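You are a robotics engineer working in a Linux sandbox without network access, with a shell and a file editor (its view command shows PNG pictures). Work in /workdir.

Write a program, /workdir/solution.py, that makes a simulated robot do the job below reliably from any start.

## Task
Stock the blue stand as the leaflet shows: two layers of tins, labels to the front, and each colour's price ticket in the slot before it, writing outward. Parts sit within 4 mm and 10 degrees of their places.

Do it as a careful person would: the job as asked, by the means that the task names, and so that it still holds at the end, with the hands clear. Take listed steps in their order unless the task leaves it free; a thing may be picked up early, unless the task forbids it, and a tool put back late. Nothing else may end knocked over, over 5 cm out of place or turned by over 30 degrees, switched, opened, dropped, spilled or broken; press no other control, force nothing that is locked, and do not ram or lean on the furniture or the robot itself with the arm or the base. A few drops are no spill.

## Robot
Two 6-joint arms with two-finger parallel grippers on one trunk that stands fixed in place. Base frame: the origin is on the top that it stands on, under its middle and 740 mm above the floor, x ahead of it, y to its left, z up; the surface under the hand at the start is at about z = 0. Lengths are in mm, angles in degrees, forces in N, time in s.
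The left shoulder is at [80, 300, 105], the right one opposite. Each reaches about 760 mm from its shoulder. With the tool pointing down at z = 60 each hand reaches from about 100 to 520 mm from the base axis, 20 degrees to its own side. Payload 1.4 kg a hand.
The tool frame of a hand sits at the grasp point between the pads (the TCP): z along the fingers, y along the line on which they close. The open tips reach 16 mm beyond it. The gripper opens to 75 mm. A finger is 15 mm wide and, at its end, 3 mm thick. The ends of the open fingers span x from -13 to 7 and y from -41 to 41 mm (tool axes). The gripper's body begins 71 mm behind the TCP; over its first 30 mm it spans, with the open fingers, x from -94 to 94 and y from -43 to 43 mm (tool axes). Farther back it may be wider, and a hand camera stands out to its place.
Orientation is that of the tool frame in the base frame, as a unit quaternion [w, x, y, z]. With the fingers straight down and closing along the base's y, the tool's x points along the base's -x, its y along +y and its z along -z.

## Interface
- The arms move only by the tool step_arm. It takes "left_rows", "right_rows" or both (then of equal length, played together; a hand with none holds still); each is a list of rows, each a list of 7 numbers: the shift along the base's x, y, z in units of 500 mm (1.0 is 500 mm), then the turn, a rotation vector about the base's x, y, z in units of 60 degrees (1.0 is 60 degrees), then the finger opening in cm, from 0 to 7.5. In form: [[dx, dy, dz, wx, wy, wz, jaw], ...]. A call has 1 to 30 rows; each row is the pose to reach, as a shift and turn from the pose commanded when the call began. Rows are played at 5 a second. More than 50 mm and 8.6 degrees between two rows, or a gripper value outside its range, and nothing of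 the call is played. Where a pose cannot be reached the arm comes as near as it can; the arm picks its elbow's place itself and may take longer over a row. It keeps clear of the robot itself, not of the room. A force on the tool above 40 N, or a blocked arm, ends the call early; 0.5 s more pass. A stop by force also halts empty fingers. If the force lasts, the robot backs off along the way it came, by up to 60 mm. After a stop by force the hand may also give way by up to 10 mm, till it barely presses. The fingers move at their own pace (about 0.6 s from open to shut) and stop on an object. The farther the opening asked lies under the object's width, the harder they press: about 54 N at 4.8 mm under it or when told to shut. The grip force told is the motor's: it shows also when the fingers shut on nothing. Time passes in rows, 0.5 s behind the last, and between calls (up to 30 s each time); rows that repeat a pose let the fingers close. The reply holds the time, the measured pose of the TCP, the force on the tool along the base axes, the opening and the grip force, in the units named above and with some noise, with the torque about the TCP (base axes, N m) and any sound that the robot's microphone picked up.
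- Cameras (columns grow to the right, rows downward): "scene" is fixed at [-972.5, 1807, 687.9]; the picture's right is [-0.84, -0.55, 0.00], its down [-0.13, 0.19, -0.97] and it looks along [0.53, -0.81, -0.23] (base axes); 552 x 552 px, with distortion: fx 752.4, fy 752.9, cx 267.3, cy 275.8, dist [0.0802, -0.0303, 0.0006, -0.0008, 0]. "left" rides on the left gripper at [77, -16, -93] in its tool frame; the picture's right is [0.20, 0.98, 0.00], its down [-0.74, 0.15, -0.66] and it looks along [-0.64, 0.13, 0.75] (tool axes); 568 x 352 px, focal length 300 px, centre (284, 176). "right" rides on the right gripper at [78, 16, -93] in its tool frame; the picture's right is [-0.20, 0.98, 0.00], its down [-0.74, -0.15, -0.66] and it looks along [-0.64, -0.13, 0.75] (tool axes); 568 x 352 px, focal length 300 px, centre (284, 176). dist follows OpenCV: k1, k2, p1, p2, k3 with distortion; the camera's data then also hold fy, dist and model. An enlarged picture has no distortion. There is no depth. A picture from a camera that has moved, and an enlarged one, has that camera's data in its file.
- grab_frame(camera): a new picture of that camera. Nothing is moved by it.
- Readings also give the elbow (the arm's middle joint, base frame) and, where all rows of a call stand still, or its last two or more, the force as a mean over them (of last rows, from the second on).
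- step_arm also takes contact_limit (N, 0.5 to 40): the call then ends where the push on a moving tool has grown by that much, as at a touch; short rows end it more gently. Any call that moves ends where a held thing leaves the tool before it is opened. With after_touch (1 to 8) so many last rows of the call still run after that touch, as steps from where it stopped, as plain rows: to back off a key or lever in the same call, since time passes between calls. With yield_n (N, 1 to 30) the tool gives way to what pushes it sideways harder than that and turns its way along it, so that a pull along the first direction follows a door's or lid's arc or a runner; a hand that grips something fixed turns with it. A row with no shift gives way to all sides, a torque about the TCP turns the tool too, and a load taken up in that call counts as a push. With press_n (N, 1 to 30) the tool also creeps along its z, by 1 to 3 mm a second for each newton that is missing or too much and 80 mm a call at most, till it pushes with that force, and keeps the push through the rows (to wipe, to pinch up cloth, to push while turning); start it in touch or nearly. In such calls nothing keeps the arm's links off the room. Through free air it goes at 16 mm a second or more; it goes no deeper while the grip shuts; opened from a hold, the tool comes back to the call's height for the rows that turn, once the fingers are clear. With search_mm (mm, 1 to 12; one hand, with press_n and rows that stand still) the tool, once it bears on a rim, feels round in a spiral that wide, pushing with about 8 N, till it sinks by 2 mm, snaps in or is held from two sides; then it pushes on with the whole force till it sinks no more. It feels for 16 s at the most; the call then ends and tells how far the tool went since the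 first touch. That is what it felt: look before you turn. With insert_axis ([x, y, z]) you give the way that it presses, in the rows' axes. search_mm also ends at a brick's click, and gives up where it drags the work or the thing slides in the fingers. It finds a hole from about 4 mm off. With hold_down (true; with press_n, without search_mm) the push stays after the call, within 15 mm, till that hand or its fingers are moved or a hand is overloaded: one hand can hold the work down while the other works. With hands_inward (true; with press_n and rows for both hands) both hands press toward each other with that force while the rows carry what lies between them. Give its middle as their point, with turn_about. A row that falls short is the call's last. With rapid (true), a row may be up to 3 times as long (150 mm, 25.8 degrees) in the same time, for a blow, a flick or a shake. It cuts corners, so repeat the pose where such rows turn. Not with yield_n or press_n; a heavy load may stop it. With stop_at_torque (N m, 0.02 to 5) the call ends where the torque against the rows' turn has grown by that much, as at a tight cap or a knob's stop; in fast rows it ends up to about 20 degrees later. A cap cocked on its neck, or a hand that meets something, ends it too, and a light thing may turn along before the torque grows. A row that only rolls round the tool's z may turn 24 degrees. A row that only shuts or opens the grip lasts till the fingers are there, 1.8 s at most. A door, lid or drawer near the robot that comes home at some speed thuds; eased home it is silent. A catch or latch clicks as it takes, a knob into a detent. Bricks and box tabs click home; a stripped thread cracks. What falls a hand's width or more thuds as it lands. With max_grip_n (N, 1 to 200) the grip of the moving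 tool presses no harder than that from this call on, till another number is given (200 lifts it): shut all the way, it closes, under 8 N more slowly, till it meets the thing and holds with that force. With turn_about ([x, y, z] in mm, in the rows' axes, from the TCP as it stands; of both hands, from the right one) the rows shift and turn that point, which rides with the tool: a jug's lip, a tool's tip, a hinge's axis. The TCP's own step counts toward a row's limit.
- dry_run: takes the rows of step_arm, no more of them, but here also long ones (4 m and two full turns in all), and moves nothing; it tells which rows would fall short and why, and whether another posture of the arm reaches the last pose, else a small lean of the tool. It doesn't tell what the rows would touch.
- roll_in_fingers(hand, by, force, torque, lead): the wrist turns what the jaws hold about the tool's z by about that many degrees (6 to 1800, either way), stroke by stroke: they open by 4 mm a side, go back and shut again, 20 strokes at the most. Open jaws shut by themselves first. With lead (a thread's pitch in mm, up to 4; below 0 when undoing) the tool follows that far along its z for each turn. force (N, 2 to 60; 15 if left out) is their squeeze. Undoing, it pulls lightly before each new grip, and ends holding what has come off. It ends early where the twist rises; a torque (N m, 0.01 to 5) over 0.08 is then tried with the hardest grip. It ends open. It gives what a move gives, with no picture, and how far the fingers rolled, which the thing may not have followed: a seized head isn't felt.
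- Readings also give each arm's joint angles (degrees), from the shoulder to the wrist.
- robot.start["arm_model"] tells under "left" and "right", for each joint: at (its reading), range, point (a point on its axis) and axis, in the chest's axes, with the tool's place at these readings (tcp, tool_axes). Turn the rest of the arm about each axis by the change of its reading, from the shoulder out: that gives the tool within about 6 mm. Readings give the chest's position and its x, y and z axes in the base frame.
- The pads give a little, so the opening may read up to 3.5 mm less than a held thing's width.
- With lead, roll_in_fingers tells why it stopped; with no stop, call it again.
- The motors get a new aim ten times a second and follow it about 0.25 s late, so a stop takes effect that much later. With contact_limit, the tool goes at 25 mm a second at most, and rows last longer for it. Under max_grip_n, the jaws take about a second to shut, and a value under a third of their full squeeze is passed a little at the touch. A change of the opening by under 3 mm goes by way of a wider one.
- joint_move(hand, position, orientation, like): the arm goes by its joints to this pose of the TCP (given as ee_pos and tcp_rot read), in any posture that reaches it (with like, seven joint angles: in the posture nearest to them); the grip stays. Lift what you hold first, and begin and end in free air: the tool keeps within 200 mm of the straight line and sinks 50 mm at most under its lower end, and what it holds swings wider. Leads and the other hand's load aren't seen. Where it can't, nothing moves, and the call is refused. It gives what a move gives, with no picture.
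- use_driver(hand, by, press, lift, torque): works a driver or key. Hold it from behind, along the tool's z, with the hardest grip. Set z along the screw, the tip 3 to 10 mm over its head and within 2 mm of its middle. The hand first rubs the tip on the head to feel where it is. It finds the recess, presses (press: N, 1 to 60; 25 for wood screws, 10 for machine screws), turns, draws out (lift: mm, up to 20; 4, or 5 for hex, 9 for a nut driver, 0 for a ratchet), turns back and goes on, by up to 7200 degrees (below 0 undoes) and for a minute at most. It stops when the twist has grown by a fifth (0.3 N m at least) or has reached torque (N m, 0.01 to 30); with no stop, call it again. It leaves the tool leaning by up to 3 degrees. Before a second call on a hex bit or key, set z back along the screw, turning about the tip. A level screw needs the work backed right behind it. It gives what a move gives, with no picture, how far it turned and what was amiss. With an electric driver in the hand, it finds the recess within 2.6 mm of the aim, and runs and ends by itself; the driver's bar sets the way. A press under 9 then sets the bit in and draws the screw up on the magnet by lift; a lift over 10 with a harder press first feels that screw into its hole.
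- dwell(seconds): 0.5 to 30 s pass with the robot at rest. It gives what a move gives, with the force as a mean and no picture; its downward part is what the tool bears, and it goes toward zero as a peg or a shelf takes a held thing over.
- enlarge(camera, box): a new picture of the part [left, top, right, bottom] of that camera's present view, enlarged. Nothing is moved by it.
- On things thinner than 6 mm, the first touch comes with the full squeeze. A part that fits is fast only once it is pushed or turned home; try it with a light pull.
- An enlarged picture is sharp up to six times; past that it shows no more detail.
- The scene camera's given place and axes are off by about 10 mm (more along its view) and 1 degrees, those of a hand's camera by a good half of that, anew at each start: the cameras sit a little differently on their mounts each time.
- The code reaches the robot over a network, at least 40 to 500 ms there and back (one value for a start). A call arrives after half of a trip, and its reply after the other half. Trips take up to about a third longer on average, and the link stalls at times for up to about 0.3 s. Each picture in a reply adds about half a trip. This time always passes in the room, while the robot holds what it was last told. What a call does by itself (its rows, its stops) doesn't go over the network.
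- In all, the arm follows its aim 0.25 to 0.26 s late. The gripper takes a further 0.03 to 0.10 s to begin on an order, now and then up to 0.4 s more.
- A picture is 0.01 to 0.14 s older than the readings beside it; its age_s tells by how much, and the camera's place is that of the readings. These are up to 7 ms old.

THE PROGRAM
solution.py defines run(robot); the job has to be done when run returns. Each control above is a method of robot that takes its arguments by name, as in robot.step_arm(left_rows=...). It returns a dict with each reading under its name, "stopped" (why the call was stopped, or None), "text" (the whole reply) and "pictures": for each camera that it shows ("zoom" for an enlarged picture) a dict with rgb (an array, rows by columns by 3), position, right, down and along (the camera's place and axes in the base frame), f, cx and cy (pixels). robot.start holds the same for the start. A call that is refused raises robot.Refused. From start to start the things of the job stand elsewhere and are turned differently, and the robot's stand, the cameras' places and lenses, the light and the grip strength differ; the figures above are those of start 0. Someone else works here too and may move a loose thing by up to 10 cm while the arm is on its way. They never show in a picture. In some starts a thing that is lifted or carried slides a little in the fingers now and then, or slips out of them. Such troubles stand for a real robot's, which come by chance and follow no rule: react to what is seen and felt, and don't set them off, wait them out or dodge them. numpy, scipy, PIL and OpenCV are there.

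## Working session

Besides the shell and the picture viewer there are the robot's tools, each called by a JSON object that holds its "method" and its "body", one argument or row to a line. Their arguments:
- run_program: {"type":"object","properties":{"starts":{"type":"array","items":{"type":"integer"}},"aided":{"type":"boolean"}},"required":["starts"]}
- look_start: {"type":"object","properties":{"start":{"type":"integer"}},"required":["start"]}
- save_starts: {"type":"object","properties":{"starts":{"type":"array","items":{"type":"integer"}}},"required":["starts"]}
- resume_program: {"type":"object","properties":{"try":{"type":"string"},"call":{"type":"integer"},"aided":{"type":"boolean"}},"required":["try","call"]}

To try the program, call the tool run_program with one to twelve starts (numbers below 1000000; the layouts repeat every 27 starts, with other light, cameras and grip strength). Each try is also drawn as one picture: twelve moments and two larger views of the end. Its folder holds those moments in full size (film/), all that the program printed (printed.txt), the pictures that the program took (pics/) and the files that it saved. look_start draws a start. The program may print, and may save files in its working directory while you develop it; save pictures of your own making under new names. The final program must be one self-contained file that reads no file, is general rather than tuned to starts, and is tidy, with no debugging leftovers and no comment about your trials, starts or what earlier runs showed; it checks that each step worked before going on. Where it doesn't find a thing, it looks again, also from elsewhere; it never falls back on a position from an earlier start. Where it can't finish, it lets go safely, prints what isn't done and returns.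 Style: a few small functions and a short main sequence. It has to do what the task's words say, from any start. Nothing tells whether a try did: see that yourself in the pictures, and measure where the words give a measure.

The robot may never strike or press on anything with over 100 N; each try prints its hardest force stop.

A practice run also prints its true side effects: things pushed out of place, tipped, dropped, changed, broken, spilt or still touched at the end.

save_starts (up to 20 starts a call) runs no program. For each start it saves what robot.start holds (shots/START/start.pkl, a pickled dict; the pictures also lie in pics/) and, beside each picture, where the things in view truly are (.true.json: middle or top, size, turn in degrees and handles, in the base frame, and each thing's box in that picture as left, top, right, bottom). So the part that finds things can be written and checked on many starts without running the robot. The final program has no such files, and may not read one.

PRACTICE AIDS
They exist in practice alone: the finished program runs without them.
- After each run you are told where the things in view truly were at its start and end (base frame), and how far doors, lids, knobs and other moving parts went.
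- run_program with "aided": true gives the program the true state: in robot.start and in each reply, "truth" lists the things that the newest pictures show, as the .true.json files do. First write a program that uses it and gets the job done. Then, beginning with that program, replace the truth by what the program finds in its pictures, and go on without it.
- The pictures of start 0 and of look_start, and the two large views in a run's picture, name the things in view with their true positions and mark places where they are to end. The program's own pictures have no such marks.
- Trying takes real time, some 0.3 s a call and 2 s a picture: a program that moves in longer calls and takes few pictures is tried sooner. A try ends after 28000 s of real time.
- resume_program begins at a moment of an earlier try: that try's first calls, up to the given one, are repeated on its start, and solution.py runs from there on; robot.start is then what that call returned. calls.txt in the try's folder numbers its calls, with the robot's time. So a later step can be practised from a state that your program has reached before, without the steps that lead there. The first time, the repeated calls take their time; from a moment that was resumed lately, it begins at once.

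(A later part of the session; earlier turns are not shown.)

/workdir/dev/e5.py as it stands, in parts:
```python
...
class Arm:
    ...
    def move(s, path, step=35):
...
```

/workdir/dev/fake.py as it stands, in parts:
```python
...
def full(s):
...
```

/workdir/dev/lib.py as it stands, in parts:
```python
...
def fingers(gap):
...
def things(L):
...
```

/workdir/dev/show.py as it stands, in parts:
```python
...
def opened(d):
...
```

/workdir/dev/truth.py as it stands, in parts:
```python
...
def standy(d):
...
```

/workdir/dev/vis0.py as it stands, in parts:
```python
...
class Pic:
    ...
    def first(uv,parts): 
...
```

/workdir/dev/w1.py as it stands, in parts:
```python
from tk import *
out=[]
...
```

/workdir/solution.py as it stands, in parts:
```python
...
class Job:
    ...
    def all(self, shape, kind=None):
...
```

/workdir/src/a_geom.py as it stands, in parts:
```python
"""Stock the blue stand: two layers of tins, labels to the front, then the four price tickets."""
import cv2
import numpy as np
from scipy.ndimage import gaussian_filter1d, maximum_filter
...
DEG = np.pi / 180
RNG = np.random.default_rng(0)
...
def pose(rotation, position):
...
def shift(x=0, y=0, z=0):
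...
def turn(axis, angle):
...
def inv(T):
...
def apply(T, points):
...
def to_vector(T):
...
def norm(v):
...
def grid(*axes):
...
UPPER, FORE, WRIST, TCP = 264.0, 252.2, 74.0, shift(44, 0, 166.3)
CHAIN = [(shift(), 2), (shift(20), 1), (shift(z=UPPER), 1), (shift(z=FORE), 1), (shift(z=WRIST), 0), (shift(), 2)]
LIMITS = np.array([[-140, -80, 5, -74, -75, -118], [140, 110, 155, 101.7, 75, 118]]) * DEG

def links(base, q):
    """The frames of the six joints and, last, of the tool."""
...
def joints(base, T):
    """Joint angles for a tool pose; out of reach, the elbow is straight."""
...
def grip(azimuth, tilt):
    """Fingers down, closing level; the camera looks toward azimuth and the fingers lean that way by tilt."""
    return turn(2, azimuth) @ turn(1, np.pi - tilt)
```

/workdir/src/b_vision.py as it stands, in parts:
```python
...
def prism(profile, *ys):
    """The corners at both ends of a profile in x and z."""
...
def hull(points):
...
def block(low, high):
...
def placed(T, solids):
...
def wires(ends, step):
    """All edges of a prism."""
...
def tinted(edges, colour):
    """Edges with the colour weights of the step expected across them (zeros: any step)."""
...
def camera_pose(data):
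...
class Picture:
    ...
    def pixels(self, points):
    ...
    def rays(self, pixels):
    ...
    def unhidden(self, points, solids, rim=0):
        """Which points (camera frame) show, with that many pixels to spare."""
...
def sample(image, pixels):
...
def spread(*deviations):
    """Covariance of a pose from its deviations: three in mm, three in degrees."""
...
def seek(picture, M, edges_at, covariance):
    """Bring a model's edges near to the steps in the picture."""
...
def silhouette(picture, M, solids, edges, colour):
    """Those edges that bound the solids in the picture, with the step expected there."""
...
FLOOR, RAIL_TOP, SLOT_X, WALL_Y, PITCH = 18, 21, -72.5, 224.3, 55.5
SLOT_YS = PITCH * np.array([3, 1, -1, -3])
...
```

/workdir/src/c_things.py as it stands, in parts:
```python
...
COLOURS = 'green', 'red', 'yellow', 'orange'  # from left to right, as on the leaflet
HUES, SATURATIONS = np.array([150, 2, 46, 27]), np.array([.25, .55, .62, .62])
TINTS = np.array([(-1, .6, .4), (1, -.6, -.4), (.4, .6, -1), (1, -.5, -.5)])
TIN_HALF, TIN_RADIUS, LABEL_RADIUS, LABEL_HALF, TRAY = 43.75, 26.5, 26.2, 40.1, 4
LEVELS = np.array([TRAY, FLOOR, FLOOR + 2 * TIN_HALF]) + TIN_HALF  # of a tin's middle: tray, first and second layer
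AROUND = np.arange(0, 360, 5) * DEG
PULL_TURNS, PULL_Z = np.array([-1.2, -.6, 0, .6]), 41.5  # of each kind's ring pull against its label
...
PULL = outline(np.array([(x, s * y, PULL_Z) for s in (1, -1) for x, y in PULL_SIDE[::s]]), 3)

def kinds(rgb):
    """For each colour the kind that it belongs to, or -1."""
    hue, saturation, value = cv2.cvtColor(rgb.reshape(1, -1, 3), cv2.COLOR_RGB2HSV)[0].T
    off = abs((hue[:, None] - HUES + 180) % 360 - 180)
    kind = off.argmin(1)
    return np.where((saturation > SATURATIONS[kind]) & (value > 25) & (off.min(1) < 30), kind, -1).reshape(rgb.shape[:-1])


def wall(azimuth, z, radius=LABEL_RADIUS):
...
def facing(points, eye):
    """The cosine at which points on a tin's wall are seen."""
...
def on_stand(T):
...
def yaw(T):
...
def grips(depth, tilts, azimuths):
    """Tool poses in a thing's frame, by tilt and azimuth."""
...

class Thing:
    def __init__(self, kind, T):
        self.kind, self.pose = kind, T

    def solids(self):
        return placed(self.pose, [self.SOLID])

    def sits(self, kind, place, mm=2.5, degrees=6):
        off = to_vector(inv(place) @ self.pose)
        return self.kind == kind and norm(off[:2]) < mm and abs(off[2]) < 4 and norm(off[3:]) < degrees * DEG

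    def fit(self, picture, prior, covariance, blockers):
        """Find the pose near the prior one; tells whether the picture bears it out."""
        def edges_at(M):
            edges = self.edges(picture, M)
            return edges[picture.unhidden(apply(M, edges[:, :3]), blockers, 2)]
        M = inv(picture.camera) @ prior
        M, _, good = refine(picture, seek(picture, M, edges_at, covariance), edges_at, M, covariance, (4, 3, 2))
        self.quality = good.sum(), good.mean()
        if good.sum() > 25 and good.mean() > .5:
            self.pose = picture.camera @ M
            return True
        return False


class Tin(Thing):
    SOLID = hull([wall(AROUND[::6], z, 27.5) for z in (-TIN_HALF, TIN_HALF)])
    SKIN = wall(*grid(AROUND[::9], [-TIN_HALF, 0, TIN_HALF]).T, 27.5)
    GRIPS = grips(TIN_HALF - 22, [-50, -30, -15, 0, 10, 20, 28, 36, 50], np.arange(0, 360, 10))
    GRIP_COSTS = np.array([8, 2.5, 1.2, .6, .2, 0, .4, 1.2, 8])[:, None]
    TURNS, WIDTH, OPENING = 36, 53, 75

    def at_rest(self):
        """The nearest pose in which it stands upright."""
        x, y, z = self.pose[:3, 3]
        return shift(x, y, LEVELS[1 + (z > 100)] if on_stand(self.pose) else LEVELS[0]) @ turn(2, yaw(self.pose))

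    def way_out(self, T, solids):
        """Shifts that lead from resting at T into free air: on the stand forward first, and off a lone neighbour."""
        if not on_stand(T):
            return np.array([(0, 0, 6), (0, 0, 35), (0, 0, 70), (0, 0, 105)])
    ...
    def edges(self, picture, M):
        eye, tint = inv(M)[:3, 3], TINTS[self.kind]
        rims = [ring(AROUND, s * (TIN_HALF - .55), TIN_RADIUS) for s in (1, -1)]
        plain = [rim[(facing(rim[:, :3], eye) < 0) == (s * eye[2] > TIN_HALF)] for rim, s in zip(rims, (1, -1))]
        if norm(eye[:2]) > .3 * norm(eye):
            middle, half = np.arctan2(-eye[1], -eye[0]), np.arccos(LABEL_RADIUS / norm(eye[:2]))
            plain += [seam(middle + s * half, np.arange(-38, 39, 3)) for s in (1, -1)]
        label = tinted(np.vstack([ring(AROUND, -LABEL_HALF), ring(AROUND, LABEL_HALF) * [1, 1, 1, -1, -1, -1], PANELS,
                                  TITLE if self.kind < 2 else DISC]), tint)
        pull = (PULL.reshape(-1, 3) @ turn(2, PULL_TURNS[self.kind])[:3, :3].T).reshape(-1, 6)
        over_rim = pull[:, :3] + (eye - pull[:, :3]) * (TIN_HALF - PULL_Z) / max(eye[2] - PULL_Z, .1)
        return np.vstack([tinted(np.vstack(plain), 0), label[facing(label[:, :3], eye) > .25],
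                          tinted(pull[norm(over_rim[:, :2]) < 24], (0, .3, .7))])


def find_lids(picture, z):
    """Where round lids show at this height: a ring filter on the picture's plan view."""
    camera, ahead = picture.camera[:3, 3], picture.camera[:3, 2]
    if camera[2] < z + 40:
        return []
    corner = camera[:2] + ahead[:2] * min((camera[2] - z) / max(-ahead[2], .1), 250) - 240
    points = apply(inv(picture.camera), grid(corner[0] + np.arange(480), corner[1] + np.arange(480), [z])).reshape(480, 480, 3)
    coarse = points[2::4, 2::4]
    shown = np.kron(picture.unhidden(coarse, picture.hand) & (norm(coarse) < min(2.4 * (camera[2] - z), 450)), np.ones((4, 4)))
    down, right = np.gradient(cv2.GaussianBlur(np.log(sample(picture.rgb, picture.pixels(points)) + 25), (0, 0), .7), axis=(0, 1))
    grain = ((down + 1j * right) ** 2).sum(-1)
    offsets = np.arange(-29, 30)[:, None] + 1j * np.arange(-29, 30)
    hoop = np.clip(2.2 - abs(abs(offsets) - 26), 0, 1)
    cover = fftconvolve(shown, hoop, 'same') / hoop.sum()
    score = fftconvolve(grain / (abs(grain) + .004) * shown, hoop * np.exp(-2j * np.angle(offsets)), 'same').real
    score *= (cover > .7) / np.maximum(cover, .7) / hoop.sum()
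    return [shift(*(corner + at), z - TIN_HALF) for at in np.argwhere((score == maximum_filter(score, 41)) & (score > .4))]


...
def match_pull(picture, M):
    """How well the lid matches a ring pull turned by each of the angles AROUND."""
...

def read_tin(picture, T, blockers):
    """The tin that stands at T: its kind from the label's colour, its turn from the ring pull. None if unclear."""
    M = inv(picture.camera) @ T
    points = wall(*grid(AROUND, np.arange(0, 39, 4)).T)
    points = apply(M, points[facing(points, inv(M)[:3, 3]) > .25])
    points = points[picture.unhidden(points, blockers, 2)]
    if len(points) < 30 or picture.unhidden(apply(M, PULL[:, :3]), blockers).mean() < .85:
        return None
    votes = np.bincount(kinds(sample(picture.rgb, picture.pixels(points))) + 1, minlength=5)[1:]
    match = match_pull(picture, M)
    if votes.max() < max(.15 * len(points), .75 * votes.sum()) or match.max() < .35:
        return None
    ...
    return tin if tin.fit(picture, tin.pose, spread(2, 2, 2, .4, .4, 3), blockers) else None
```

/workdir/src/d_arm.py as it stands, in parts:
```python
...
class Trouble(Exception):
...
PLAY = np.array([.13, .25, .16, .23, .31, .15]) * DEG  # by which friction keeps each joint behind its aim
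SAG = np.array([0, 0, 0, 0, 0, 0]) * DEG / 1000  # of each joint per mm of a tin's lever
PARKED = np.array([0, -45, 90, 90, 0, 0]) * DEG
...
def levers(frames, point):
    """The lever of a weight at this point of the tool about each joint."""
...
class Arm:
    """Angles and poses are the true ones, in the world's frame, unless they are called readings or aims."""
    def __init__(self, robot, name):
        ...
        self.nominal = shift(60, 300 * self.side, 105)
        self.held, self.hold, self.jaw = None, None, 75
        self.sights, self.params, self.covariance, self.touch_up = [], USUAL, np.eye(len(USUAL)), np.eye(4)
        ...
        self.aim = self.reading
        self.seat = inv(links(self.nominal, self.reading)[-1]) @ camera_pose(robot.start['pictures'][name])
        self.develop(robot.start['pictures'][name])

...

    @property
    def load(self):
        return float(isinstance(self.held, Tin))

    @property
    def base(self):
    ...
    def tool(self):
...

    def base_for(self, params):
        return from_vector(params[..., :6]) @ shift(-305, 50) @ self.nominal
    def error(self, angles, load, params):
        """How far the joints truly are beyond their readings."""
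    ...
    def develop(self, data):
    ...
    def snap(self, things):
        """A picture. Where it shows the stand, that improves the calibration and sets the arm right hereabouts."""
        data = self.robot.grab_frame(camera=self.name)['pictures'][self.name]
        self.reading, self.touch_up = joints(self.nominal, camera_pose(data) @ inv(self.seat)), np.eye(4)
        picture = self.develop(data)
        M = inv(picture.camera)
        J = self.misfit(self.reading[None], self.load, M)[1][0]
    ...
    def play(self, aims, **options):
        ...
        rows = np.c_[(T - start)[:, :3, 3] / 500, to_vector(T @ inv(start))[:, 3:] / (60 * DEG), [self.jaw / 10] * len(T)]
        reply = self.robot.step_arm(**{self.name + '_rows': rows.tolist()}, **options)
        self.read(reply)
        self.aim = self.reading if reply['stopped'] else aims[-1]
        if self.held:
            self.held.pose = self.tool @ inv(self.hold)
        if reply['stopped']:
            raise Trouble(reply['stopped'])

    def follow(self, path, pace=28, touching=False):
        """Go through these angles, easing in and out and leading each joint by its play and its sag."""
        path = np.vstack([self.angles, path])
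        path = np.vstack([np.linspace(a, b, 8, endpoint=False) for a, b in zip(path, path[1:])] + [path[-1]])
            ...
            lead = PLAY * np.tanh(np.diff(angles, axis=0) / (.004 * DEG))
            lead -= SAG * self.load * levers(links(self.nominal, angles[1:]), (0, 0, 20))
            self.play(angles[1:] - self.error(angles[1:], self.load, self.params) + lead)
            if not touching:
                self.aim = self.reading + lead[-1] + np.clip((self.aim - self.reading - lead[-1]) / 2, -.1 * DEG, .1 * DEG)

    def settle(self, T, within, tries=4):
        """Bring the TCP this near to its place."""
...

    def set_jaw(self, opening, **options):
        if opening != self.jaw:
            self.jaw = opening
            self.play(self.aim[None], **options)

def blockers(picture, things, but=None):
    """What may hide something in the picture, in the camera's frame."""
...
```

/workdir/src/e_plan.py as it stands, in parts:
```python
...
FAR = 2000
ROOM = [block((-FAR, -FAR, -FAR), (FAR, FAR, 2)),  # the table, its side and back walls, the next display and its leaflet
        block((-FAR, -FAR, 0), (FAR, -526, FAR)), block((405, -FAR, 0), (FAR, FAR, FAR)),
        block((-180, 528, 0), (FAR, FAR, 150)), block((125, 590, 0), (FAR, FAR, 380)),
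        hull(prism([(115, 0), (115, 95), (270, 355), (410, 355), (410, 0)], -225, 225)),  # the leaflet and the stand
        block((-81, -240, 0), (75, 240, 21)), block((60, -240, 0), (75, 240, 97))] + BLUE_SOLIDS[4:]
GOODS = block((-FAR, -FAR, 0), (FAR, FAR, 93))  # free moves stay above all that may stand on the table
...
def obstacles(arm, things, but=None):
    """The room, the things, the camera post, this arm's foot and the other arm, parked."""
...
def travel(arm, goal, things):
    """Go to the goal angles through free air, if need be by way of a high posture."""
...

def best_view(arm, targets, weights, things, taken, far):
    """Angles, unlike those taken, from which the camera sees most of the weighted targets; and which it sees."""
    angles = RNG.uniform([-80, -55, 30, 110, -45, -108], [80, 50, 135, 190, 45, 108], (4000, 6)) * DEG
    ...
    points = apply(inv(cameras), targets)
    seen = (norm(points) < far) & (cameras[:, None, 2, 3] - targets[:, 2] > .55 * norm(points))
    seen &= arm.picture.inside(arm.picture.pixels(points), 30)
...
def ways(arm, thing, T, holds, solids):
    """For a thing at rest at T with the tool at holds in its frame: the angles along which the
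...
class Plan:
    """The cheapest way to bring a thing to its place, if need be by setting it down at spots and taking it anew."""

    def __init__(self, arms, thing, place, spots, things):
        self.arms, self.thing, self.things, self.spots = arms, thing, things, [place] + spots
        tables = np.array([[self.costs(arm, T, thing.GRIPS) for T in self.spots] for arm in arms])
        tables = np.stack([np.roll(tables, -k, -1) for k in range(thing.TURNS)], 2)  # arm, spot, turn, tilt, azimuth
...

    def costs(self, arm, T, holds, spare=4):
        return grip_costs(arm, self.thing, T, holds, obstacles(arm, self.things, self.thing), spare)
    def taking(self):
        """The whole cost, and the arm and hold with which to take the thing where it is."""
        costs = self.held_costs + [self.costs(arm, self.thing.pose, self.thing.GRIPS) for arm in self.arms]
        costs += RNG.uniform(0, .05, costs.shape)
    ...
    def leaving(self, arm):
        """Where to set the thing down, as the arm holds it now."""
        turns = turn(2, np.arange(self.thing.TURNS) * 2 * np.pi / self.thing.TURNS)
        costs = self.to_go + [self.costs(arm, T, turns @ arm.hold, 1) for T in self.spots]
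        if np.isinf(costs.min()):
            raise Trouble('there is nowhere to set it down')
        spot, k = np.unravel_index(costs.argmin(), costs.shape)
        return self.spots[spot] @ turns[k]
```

View /workdir/pics/w1.png

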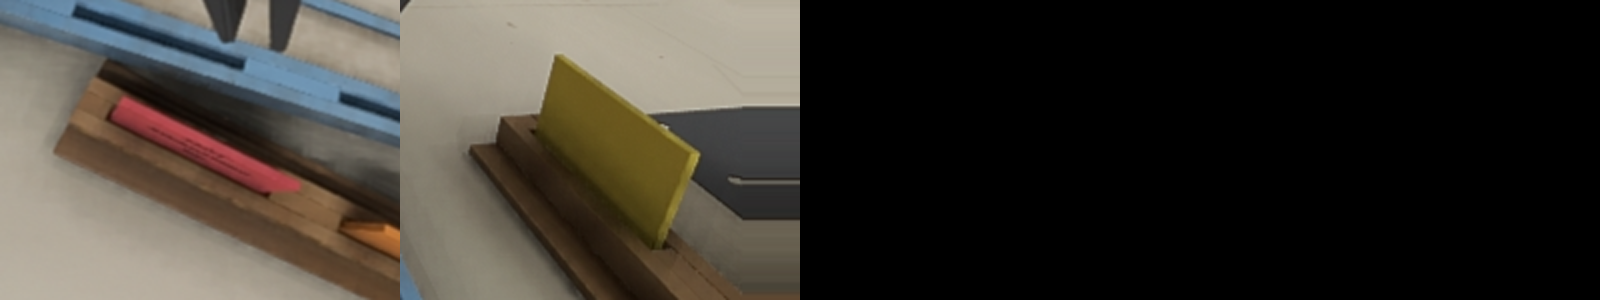

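```bash
cd /workdir && mkdir -p old && cp -r src old/src_014 && python3 - <<'E'
import re
def sub(f,a,b):
    s=open(f).read();assert s.count(a)==1,(f,a,s.count(a));open(f,'w').write(s.replace(a,b))
sub('src/a_geom.py','[[-140, -80, 5, -74','[[-140, -80, 20, -74')
sub('src/a_geom.py','import cv2\n','from contextlib import suppress\n\nimport cv2\n')
sub('src/a_geom.py','turn(1, np.pi - tilt)\n\n','turn(1, np.pi - tilt)\n')
f='src/c_things.py'
sub(f,'''HUES, SATURATIONS = np.array([150, 2, 46, 27]), np.array([.25, .55, .62, .62])
TINTS = np.array([(-1, .6, .4), (1, -.6, -.4)''','''TINTS = np.array([(-.75, 1.1, -.35), (1, -.6, -.4)''')
sub(f,'''def kinds(rgb):
    """For each colour the kind that it belongs to, or -1."""
    hue, saturation, value = cv2.cvtColor(rgb.reshape(1, -1, 3), cv2.COLOR_RGB2HSV)[0].T
    off = abs((hue[:, None] - HUES + 180) % 360 - 180)
    kind = off.argmin(1)
    return np.where((saturation > SATURATIONS[kind]) & (value > 25) & (off.min(1) < 30), kind, -1).reshape(rgb.shape[:-1])
''','''def kinds(rgb, palette):
    """For each colour the kind that it belongs to, or -1. A palette has hues, their widths, least saturations and values."""
    hue, saturation, value = cv2.cvtColor(rgb.reshape(1, -1, 3), cv2.COLOR_RGB2HSV)[0].T
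    off = abs((hue[:, None] - palette[0] + 180) % 360 - 180)
    _, width, pale, dark = np.array(palette)[:, off.argmin(1)]
    return np.where((off.min(1) < width) & (saturation > pale) & (value > dark), off.argmin(1), -1).reshape(rgb.shape[:-1])
''')
s=open(f).read();a=s.index('class Thing:');b=s.index('    def at_rest(self):')
s=s[:a]+'''class Thing:
    """A tin or a ticket, as it is or as it shall be."""

    def __init__(self, kind, T):
        self.kind, self.pose, self.tries = kind, T, 0

    def __str__(self):
        return '%s %s at y %d, z %d' % (COLOURS[self.kind], type(self).__name__.lower(), *self.pose[1:3, 3])

    def solids(self):
        return placed(self.pose, [self.SOLID])

    def like(self, other):
        return type(self) is type(other) and self.kind == other.kind

    def near(self, T, mm, degrees=180):
        off = to_vector(inv(T) @ self.pose)
        return norm(off[:2]) < mm and abs(off[2]) < max(mm, 4) and norm(off[3:]) <= degrees * DEG

    def sits(self, goal):
        """Whether it is at the goal; the more tries that has cost, the more of the tolerance may be used."""
        return self.like(goal) and self.near(goal.pose, *np.multiply(self.TOLERANCE, min(.62 + .03 * goal.tries, .92)))

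    def fit(self, picture, prior, covariance, blockers, least=25):
        """Find the pose near the prior one; tells whether the picture bears it out."""
        def edges_at(M):
            edges = self.edges(picture, M)
            return edges[picture.unhidden(apply(M, edges[:, :3]), blockers, 2)]
        M = inv(picture.camera) @ prior
        if len(edges_at(M)) < least:
            return False
        M, _, good = refine(picture, seek(picture, M, edges_at, covariance), edges_at, M, covariance, (4, 3, 2))
        if good.sum() > least and good.mean() > .5:
            self.pose = picture.camera @ M
            return True
        return False


class Tin(Thing):
    SOLID = hull([wall(AROUND[::6], z, 27.5) for z in (-TIN_HALF, TIN_HALF)])
    SKIN, FOOT = wall(*grid(AROUND[::9], [-TIN_HALF, 0, TIN_HALF]).T, 27.5), shift(z=-TIN_HALF)
    GRIPS = grips(TIN_HALF - 22, [-50, -30, -15, 0, 10, 20, 28, 36, 50], np.arange(0, 360, 10))
    GRIP_COSTS = np.array([8, 2.5, 1.2, .6, .2, 0, .4, 1.2, 8])[:, None]
    COUNT, TURNS, WIDTH, OPENING, TOLERANCE = 4, 36, 53, 75, (4, 10)
    PALETTE = [150, 2, 46, 27], [30] * 4, [.25, .55, .62, .62], [25] * 4
    RESTING, HELD = spread(3, 3, 1, .5, .5, 4), spread(2, 2, 3, 2, 2, 3)  # how far off it may be
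    AREA, SLANT = grid(np.arange(-170, 200, 40), np.outer([1, -1], np.arange(270, 490, 40)).ravel(), [91]), (0, 0, .55)

'''+s[b:]
s=s.replace("kinds(sample(picture.rgb, picture.pixels(points))) + 1","kinds(sample(picture.rgb, picture.pixels(points)), Tin.PALETTE) + 1")
s+='''

class Ticket(Thing):
    CORNERS = prism([(-1.5, -23), (1.5, -23), (1.5, 23), (-1.5, 23)], -33, 33)
    SOLID, EDGES = hull(CORNERS), wires(CORNERS, 1.2)
    SKIN, FOOT = grid([0], [-33, 0, 33], [-23, 0, 23]), shift(z=-23)
    GRIPS = grips(17, [-20, -10, 0, 10, 20, 30, 40], [-90, 90])
    GRIP_COSTS = np.array([2, 1, .3, 0, .2, .8, 2])[:, None]
    COUNT, TURNS, WIDTH, OPENING, TOLERANCE = 1, 1, 3, 18, (8, 22)  # in its slot, it is free to lean
    PALETTE = [172, -2, 48, 29], [20, 14, 10, 9], [.25, .45, .55, .62], [35, 45, 60, 90]
    RESTING, HELD = spread(2, 2.5, 1, 1, 3, 2), spread(1, 2, 2, 3, 1, 1)
    AREA, SLANT = grid(np.arange(-230, -80, 35), np.arange(-210, 211, 35), [45]), (.4, 0, .45)
    LEVEL, LEAN = 29, -4 * DEG  # it goes into a slot leaning forward, which keeps the hand off the tins

    def at_rest(self):
        x, y, _ = apply(self.pose, [(0, 0, -15)])[0]
        lean = turn(1, self.LEAN * (abs(x - SLOT_X) < 8))
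        return shift(x, y, self.LEVEL - 15) @ lean @ turn(2, yaw(self.pose)) @ shift(z=15)

    def way_out(self, T, solids):
        forward = T[0, 2] < -.03
        return np.array([(-.5, 0, 18), (-.5, 0, 21), (-10, 0, 60), (-25, 0, 105)]) * [forward, 1, 1]

    def edges(self, picture, M):
        edges = self.EDGES[apply(picture.camera @ M, self.EDGES[:, :3])[:, 2] > RAIL_TOP + 3]
        return silhouette(picture, M, [self.SOLID], edges, TINTS[self.kind])


def find_tickets(picture):
    """A ticket for each patch of a ticket's colour, not yet checked."""
    colours, found = kinds(cv2.GaussianBlur(picture.rgb, (0, 0), 1), Ticket.PALETTE), []
    for kind in range(4):
        mask = cv2.morphologyEx(np.uint8(colours == kind), cv2.MORPH_OPEN, np.ones((3, 3)))
        _, _, sizes, middles = cv2.connectedComponentsWithStats(cv2.morphologyEx(mask, cv2.MORPH_CLOSE, np.ones((5, 5))))
        for area, ray in zip(sizes[1:, 4], picture.rays(middles[1:]) @ picture.camera[:3, :3].T):
            depth = (picture.camera[2, 3] - Ticket.LEVEL - 8) / max(-ray[2], .01)
            x, y, _ = picture.camera[:3, 3] + depth * ray
            if -330 < x < SLOT_X + 15 and abs(y) < 310 and depth < 380 and 200 < area * (depth / picture.f) ** 2 < 4000:
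                found.append(Ticket(kind, shift(x, y, Ticket.LEVEL)))
    return found


def read_ticket(picture, ticket, blockers):
    """The ticket, fitted and with its written face as its front. None if unclear."""
    if not ticket.fit(picture, ticket.pose, spread(6, 6, .7, .5, 1.5, 25), blockers, 50):
        return None
    M = inv(picture.camera) @ ticket.pose
    eye, face = inv(M)[:3, 3], apply(M, grid([0], np.arange(-26, 27), np.arange(-2, 18)))
    colours = sample(picture.rgb, picture.pixels(face))
    ink = np.log(colours.sum(1) + 20).std()
    if (abs(eye[0]) < .3 * norm(eye) or not picture.unhidden(face, blockers, 3).all() or .11 < ink < .16
            or (kinds(colours, Ticket.PALETTE) == ticket.kind).mean() < .4):
        return None
    ticket.pose = ticket.pose @ turn(2, np.pi * ((eye[0] > 0) == (ink > .14)))
    return ticket
'''
open(f,'w').write(s)

f='src/d_arm.py'
sub(f,'SAG = np.array([0, 0, 0, 0, 0, 0])','SAG = np.array([0, 1.2, 1.45, 7.7, 7, 9])')
sub(f,'self.held, self.hold, self.jaw = None, None, 75','self.held, self.hold, self.jaw, self.way_out = None, None, 75, []')
sub(f,'''        data = self.robot.grab_frame(camera=self.name)['pictures'][self.name]
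        self.reading, self.touch_up = joints(self.nominal, camera_pose(data) @ inv(self.seat)), np.eye(4)
        picture = self.develop(data)
''','''        self.touch_up = np.eye(4)
        picture = self.develop(self.robot.grab_frame(camera=self.name)['pictures'][self.name])
''')
sub(f,'''        reply = self.robot.step_arm(**{self.name + '_rows': rows.tolist()}, **options)
        self.read(reply)
        self.aim = self.reading if reply['stopped'] else aims[-1]
        if self.held:
''','''        try:
            reply = self.robot.step_arm(**{self.name + '_rows': rows.tolist()}, **options)
        except self.robot.Refused as refusal:
            raise Trouble(refusal)
        self.read(reply)
        self.aim = self.reading if reply['stopped'] else aims[-1]
        if self.held and ('left the tool' in (reply['stopped'] or '') or self.gap < self.held.WIDTH / 3):
            self.held.pose, self.held = self.origin, None
            raise Trouble('it slipped out of the fingers')
        if self.held:
''')
sub(f,'''            lead -= SAG * self.load * levers(links(self.nominal, angles[1:]), (0, 0, 20))
            self.play(angles[1:] - self.error(angles[1:], self.load, self.params) + lead)
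''','''            load = self.load * (1 - touching * along[1:, None] / arc[-1])
            lead -= SAG * load * levers(links(self.nominal, angles[1:]), (0, 0, 20))
            self.play(angles[1:] - self.error(angles[1:], self.load, self.params) + lead)
''')
s=open(f).read();a=s.index('    def settle(');b=s.index('    def set_jaw(')
s=s[:a]+'''    def move(self, T, pace, touching=False):
        self.follow(joints(self.base, T), pace, touching)

    def settle(self, T, within):
        """Bring the TCP this near to a place that it has been sent to."""
        for _ in range(3):
            miss = norm((self.tool - T)[:3, 3])
            if miss > 8:
                raise Trouble('something is in the way')
            if miss > within:
                self.move(T, 4)

    def withdraw(self):
        """Follow the way out from the last place of work, from the present height on."""
        higher = [angles for angles in self.way_out if links(self.base, angles)[-1][2, 3] > self.tool[2, 3] + 2]
        if higher:
            self.follow(higher, 13)
        self.way_out = []

'''+s[b:]
s=s.replace('self.held, self.hold, self.jaw, self.way_out = None, None, 75, []','self.held, self.hold, self.origin, self.jaw, self.way_out = None, None, None, 75, []')
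s=s.replace('''    def set_jaw(self, opening, **options):
        if opening != self.jaw:
            self.jaw = opening
            self.play(self.aim[None], **options)''','''    def set_jaw(self, opening):
        if opening != self.jaw:
            self.jaw = opening
            self.play(self.aim[None])''')
open(f,'w').write(s)

f='src/e_plan.py'
sub(f,'block((-FAR, -FAR, 0), (FAR, -526, FAR)), block((405, -FAR, 0), (FAR, FAR, FAR)),','block((-FAR, -FAR, 0), (FAR, -509, FAR)), block((385, -FAR, 0), (FAR, FAR, FAR)),')
sub(f,'''  # the leaflet and the stand
        block((-81, -240, 0), (75, 240, 21)),''','''  # the leaflet, the rack, the stand
        block((-260, -240, 0), (75, 240, 21)),''')
sub(f,'''def best_view(arm, targets, weights, things, taken, far):
    """Angles, unlike those taken, from which the camera sees most of the weighted targets; and which it sees."""''',
'''def best_view(arm, targets, weights, things, taken, far, slant=Tin.SLANT):
    """Angles, unlike those taken, from which the camera sees most of the weighted targets; and which it sees.
    It is to be no farther from them than far, and off them along each axis by the share that slant gives."""''')
sub(f,"(cameras[:, None, 2, 3] - targets[:, 2] > .55 * norm(points))","(abs(cameras[:, None, :3, 3] - targets) >= norm(points)[..., None] * slant).all(-1)")
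sub(f,'''    def __init__(self, arms, thing, place, spots, things):
        self.arms, self.thing, self.things, self.spots = arms, thing, things, [place] + spots
        tables = np.array([[self.costs(arm, T, thing.GRIPS) for T in self.spots] for arm in arms])''','''    def __init__(self, arms, thing, place, spots, things, spare):
        self.arms, self.thing, self.things, self.spots, self.spare = arms, thing, things, [place] + spots, spare
        tables = np.array([[self.costs(arm, T, thing.GRIPS, spare) for T in self.spots] for arm in arms])''')
sub(f,'def costs(self, arm, T, holds, spare=4):','def costs(self, arm, T, holds, spare):')
sub(f,'[self.costs(arm, self.thing.pose, self.thing.GRIPS) for arm in self.arms]','[self.costs(arm, self.thing.at_rest(), self.thing.GRIPS, self.spare) for arm in self.arms]')
sub(f,'''        costs = self.to_go + [self.costs(arm, T, turns @ arm.hold, 1) for T in self.spots]
        if np.isinf(costs.min()):
            raise Trouble('there is nowhere to set it down')
        spot, k = np.unravel_index(costs.argmin(), costs.shape)
        return self.spots[spot] @ turns[k]
''','''        for spare in .5, -3:
            costs = np.minimum(self.to_go, 99) + [self.costs(arm, T, turns @ arm.hold, spare) for T in self.spots]
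            if np.isfinite(costs.min()):
                spot, k = np.unravel_index(costs.argmin(), costs.shape)
                return self.spots[spot] @ turns[k]
        raise Trouble('there is nowhere to set it down')
''')
E
cat > src/f_job.py <<'E'


# ---------------------------------------------------------------- knowing where things are

class Scene:
    """The arms, the things that they have seen, and hints where a thing that is still missing may be."""

    def __init__(self, robot):
        self.arms, self.things, self.hints = [Arm(robot, name) for name in ('left', 'right')], [], []

    def go(self, arm, angles, jaw=None):
        """Move one arm; the other is parked first."""
        for other in self.arms:
            if other is not arm and not other.parked:
                travel(other, PARKED, self.things)
        arm.set_jaw(arm.jaw if jaw is None else jaw)
        travel(arm, angles, self.things)

    def discover(self, picture, levels):
        """Add the things in the picture that are not known yet: tins at these levels, and tickets."""
        lids = [Tin(None, T) for z in levels for T in find_lids(picture, z + TIN_HALF)
                if on_stand(T) == (z > LEVELS[0]) and abs(T[1, 3]) < 530]
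        lids = [lid for lid in lids if not any(t.near(lid.pose, 12) for t in self.things)]
        patches = [patch for patch in find_tickets(picture) if not any(t.near(patch.pose, 45) for t in self.things)]
        for guess in lids + patches:
            thing = guess.read(picture, blockers(picture, self.things + lids, guess))
            if thing:
                self.things[:] = [t for t in self.things if not t.near(thing.pose, 40)] + [thing]
            else:
                self.hints.append((guess, 30))

    def get_bearings(self, arm):
        """Calibrate an arm by looking at the stand from various sides."""
        targets, taken = grid([-80, -20, 60], np.linspace(-260, 260, 11), [20]), []
        weights = np.ones(len(targets))
        while len(arm.sights) < 9:
            if len(taken) == 25:
                raise Trouble('the stand is not to be found')
            angles, seen = best_view(arm, targets, weights, self.things, taken, 520)
            taken.append(angles)
            weights[seen] *= .4
            self.go(arm, angles, 8)
            picture = arm.snap(self.things)
            if len(arm.sights) > 4:
                self.discover(picture, LEVELS[:1])

    def search(self, shape, views):
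        """Look round till all things of this shape are known."""
        targets, weights, taken = shape.AREA, np.ones(len(shape.AREA)), {arm: [] for arm in self.arms}
        for view in range(views):
            known = [t for t in self.things if isinstance(t, shape)]
            if np.bincount([t.kind for t in known], minlength=4).min() >= shape.COUNT:
                return
            for guess, radius in self.hints:
                if isinstance(guess, shape):
                    more = guess.pose[:3, 3] + np.c_[RNG.uniform(-radius, radius, (8, 2)), [shape.SKIN[:, 2].max()] * 8]
                    targets, weights = np.vstack([targets, more]), np.r_[weights, [.8 ** view] * 8]
            self.hints = [hint for hint in self.hints if not isinstance(hint[0], shape)]
            weights = weights * [all(norm(target[:2] - t.pose[:2, 3]) > 45 for t in known) for target in targets]
            options = [(arm, *best_view(arm, targets, weights, self.things, taken[arm], 320 - 4 * view, shape.SLANT))
                       for arm in self.arms]
            arm, angles, seen = max(options, key=lambda option: option[2] @ weights * (.35 if option[0].parked else 1))
            taken[arm].append(angles)
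            weights[seen] *= .35
            self.go(arm, angles, 8)
            self.discover(arm.snap(self.things), LEVELS)

    def measure(self, picture, thing, least=25):
        return thing.fit(picture, thing.at_rest(), thing.RESTING, blockers(picture, self.things, thing), least)

    def view(self, arm, things, taken):
        """Bring the camera to where it sees the first of these things well, and as many of the others as it can."""
        tops = [apply(t.pose, t.SKIN[t.SKIN[:, 2] >= 0]) for t in things]
        weights = np.concatenate([np.full(len(top), (1 if k else 5) / len(top)) for k, top in enumerate(tops)])
        taken.append(best_view(arm, np.vstack(tops), weights, self.things, taken, 240)[0])
        self.go(arm, taken[-1])

    def locate(self, arm, thing):
        """Measure where a resting thing is: from here, else from elsewhere. One that is not there is forgotten."""
        taken = []
        while True:
            picture = arm.snap(self.things)
            found = self.measure(picture, thing)
            self.discover(picture, LEVELS[abs(LEVELS - thing.pose[2, 3]) < 10])
            if found or thing not in self.things:
                return picture
            if len(taken) == 2:
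                self.things.remove(thing)
                self.hints.append((thing, 100))
                return picture
            self.view(arm, [thing], taken)

    def inspect(self, goals):
        """Measure anew what stands at these goals."""
        left = sorted([t for t in self.things if any(t.sits(goal) for goal in goals)], key=lambda t: t.pose[1, 3])
        while left:
            arm = min(self.arms, key=lambda arm: norm((arm.base - left[0].pose)[:3, 3]))
            self.view(arm, left, [])
            picture = self.locate(arm, left.pop(0))
            left = [t for t in left if t in self.things
                    and not (t.near(picture.camera, 260) and self.measure(picture, t, 60))]


# ---------------------------------------------------------------- handling things

class Job(Scene):
    def attempt(self, step, *arguments):
        """Do a step; if it goes wrong, get the hands into free air."""
        try:
            step(*arguments)
        except Trouble as trouble:
            print('%s: %s' % (step.__name__, trouble))
            for arm in self.arms:
                with suppress(Trouble):
                    arm.set_jaw(arm.jaw or (0 if arm.held else arm.opening))
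                    arm.withdraw()

    def take(self, arm, thing, hold):
        """Look again from just above the thing; if all is as planned, grip it and lift it clear."""
        before, count = thing.at_rest(), len(self.things)
        self.go(arm, ways(arm, thing, before, hold, obstacles(arm, self.things, thing))[0][-1], thing.OPENING)
        there = arm.tool
        self.locate(arm, thing)
        T = thing.at_rest()
        if (thing not in self.things or len(self.things) != count or norm((arm.tool - there)[:3, 3]) > 15
                or not type(thing)(thing.kind, T).near(before, 7, 10)):
            return
        arm.way_out, laden = ways(arm, thing, T, hold, obstacles(arm, self.things, thing))
        arm.follow(arm.way_out[-2::-1], 10)
        arm.settle(T @ hold, 1.8)
        arm.opening, arm.origin = thing.OPENING, T
        arm.set_jaw(0)
        if abs(arm.gap - thing.WIDTH) > min(4, .6 * thing.WIDTH):
            raise Trouble('the grip missed')
        arm.held, arm.hold, arm.way_out = thing, thing.gripped(inv(T) @ arm.tool), laden
        arm.withdraw()

    def check_hold(self, arm):
        """See how the held thing lies in the fingers."""
        picture, thing = arm.snap(self.things), arm.held
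        for doubt in thing.HELD, 14 * thing.HELD:
            if thing.fit(picture, arm.tool @ inv(arm.hold), doubt, blockers(picture, self.things, thing)):
                arm.hold = inv(thing.pose) @ arm.tool
                return
        thing.pose = arm.tool @ inv(arm.hold)

    def leave(self, arm, plan):
        """Set the held thing down where the plan says, let go, and see where it and its neighbours came to rest."""
        thing, solids, T = arm.held, obstacles(arm, self.things), None
        for _ in range(4):
            earlier, T = T, plan.leaving(arm)
            if earlier is not None and np.allclose(earlier, T):
                break
            self.go(arm, ways(arm, thing, T, arm.hold, solids)[1][-1])
            self.check_hold(arm)
        shifts, arm.way_out = shift(*thing.way_out(T, solids).T), ways(arm, thing, T, arm.hold, solids)[1]
        arm.follow(arm.way_out[-2:1:-1], 12)
        arm.settle(shifts[1] @ T @ arm.hold, 2.5)
        self.check_hold(arm)
        (insert if isinstance(thing, Ticket) else set_down)(arm, T, shifts[0])
        arm.way_out, arm.held, thing.pose = ways(arm, thing, T, arm.hold, solids)[0], None, T
        arm.set_jaw(thing.OPENING)
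        arm.withdraw()
        picture = self.locate(arm, thing)
        for other in self.things:
            if other is not thing and other.near(T, 70):
                self.measure(picture, other, 60)

    def choose(self, goal, goals, spare):
        """The plan, the arm and the hold for the loose thing that is best brought to the goal; None if none can be."""
        loose = [t for t in self.things if t.like(goal) and not any(t.sits(other) for other in goals)
                 and not (on_stand(t.pose) and t.pose[2, 3] < goal.pose[2, 3] - 40)]
        places = [other.pose for other in goals if type(other) is type(goal) and other.kind != goal.kind]
        options = []
        for thing in [t for t in loose if any(t.near(T, 30) for T in places + [goal.pose])] or loose:
            spots = [T for T in places + [thing.at_rest()] if not any(t is not thing and t.near(T, 50) for t in self.things)]
            plan = Plan(self.arms, thing, goal.pose, spots, self.things, spare)
            cost, arm, hold = plan.taking()
            if np.isfinite(cost):
                options.append((cost - (goal.pose[2, 3] < 100) * abs((thing.pose - goal.pose)[1, 3]) / 30, plan, arm, hold))
        return min(options, key=lambda option: option[0])[1:] if options else None

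    def advance(self, goal, goals):
        """Move a thing once: to the goal, or to a spot from where it gets there."""
        if sum(t.like(goal) for t in self.things) < goal.COUNT:
            self.attempt(self.search, type(goal), 12)
            return_early = any(t.sits(goal) for t in self.things)
            if return_early:
                return
        choice = self.choose(goal, goals, 4) or self.choose(goal, goals, 1.5)
        if not choice:
            self.things[:] = [t for t in self.things if t.pose[0, 3] > -85 and abs(t.pose[1, 3]) < WALL_Y]
            for shape in Tin, Ticket:
                self.attempt(self.search, shape, 20)
            return
        plan, arm, hold = choice
        self.attempt(self.take, arm, plan.thing, hold)
        for _ in range(5):
            if arm.held:
                self.attempt(self.leave, arm, plan)
        if arm.held:
            raise Trouble('the %s cannot be set down' % arm.held)

    def missing(self, goals):
        return [goal for goal in goals if not any(t.sits(goal) for t in self.things)]

    def fill(self, goals):
        """Fill the goals in their order."""
        while self.missing(goals):
            goal = self.missing(goals)[0]
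            if goal.tries == 14:
                raise Trouble('the %s cannot be placed' % goal)
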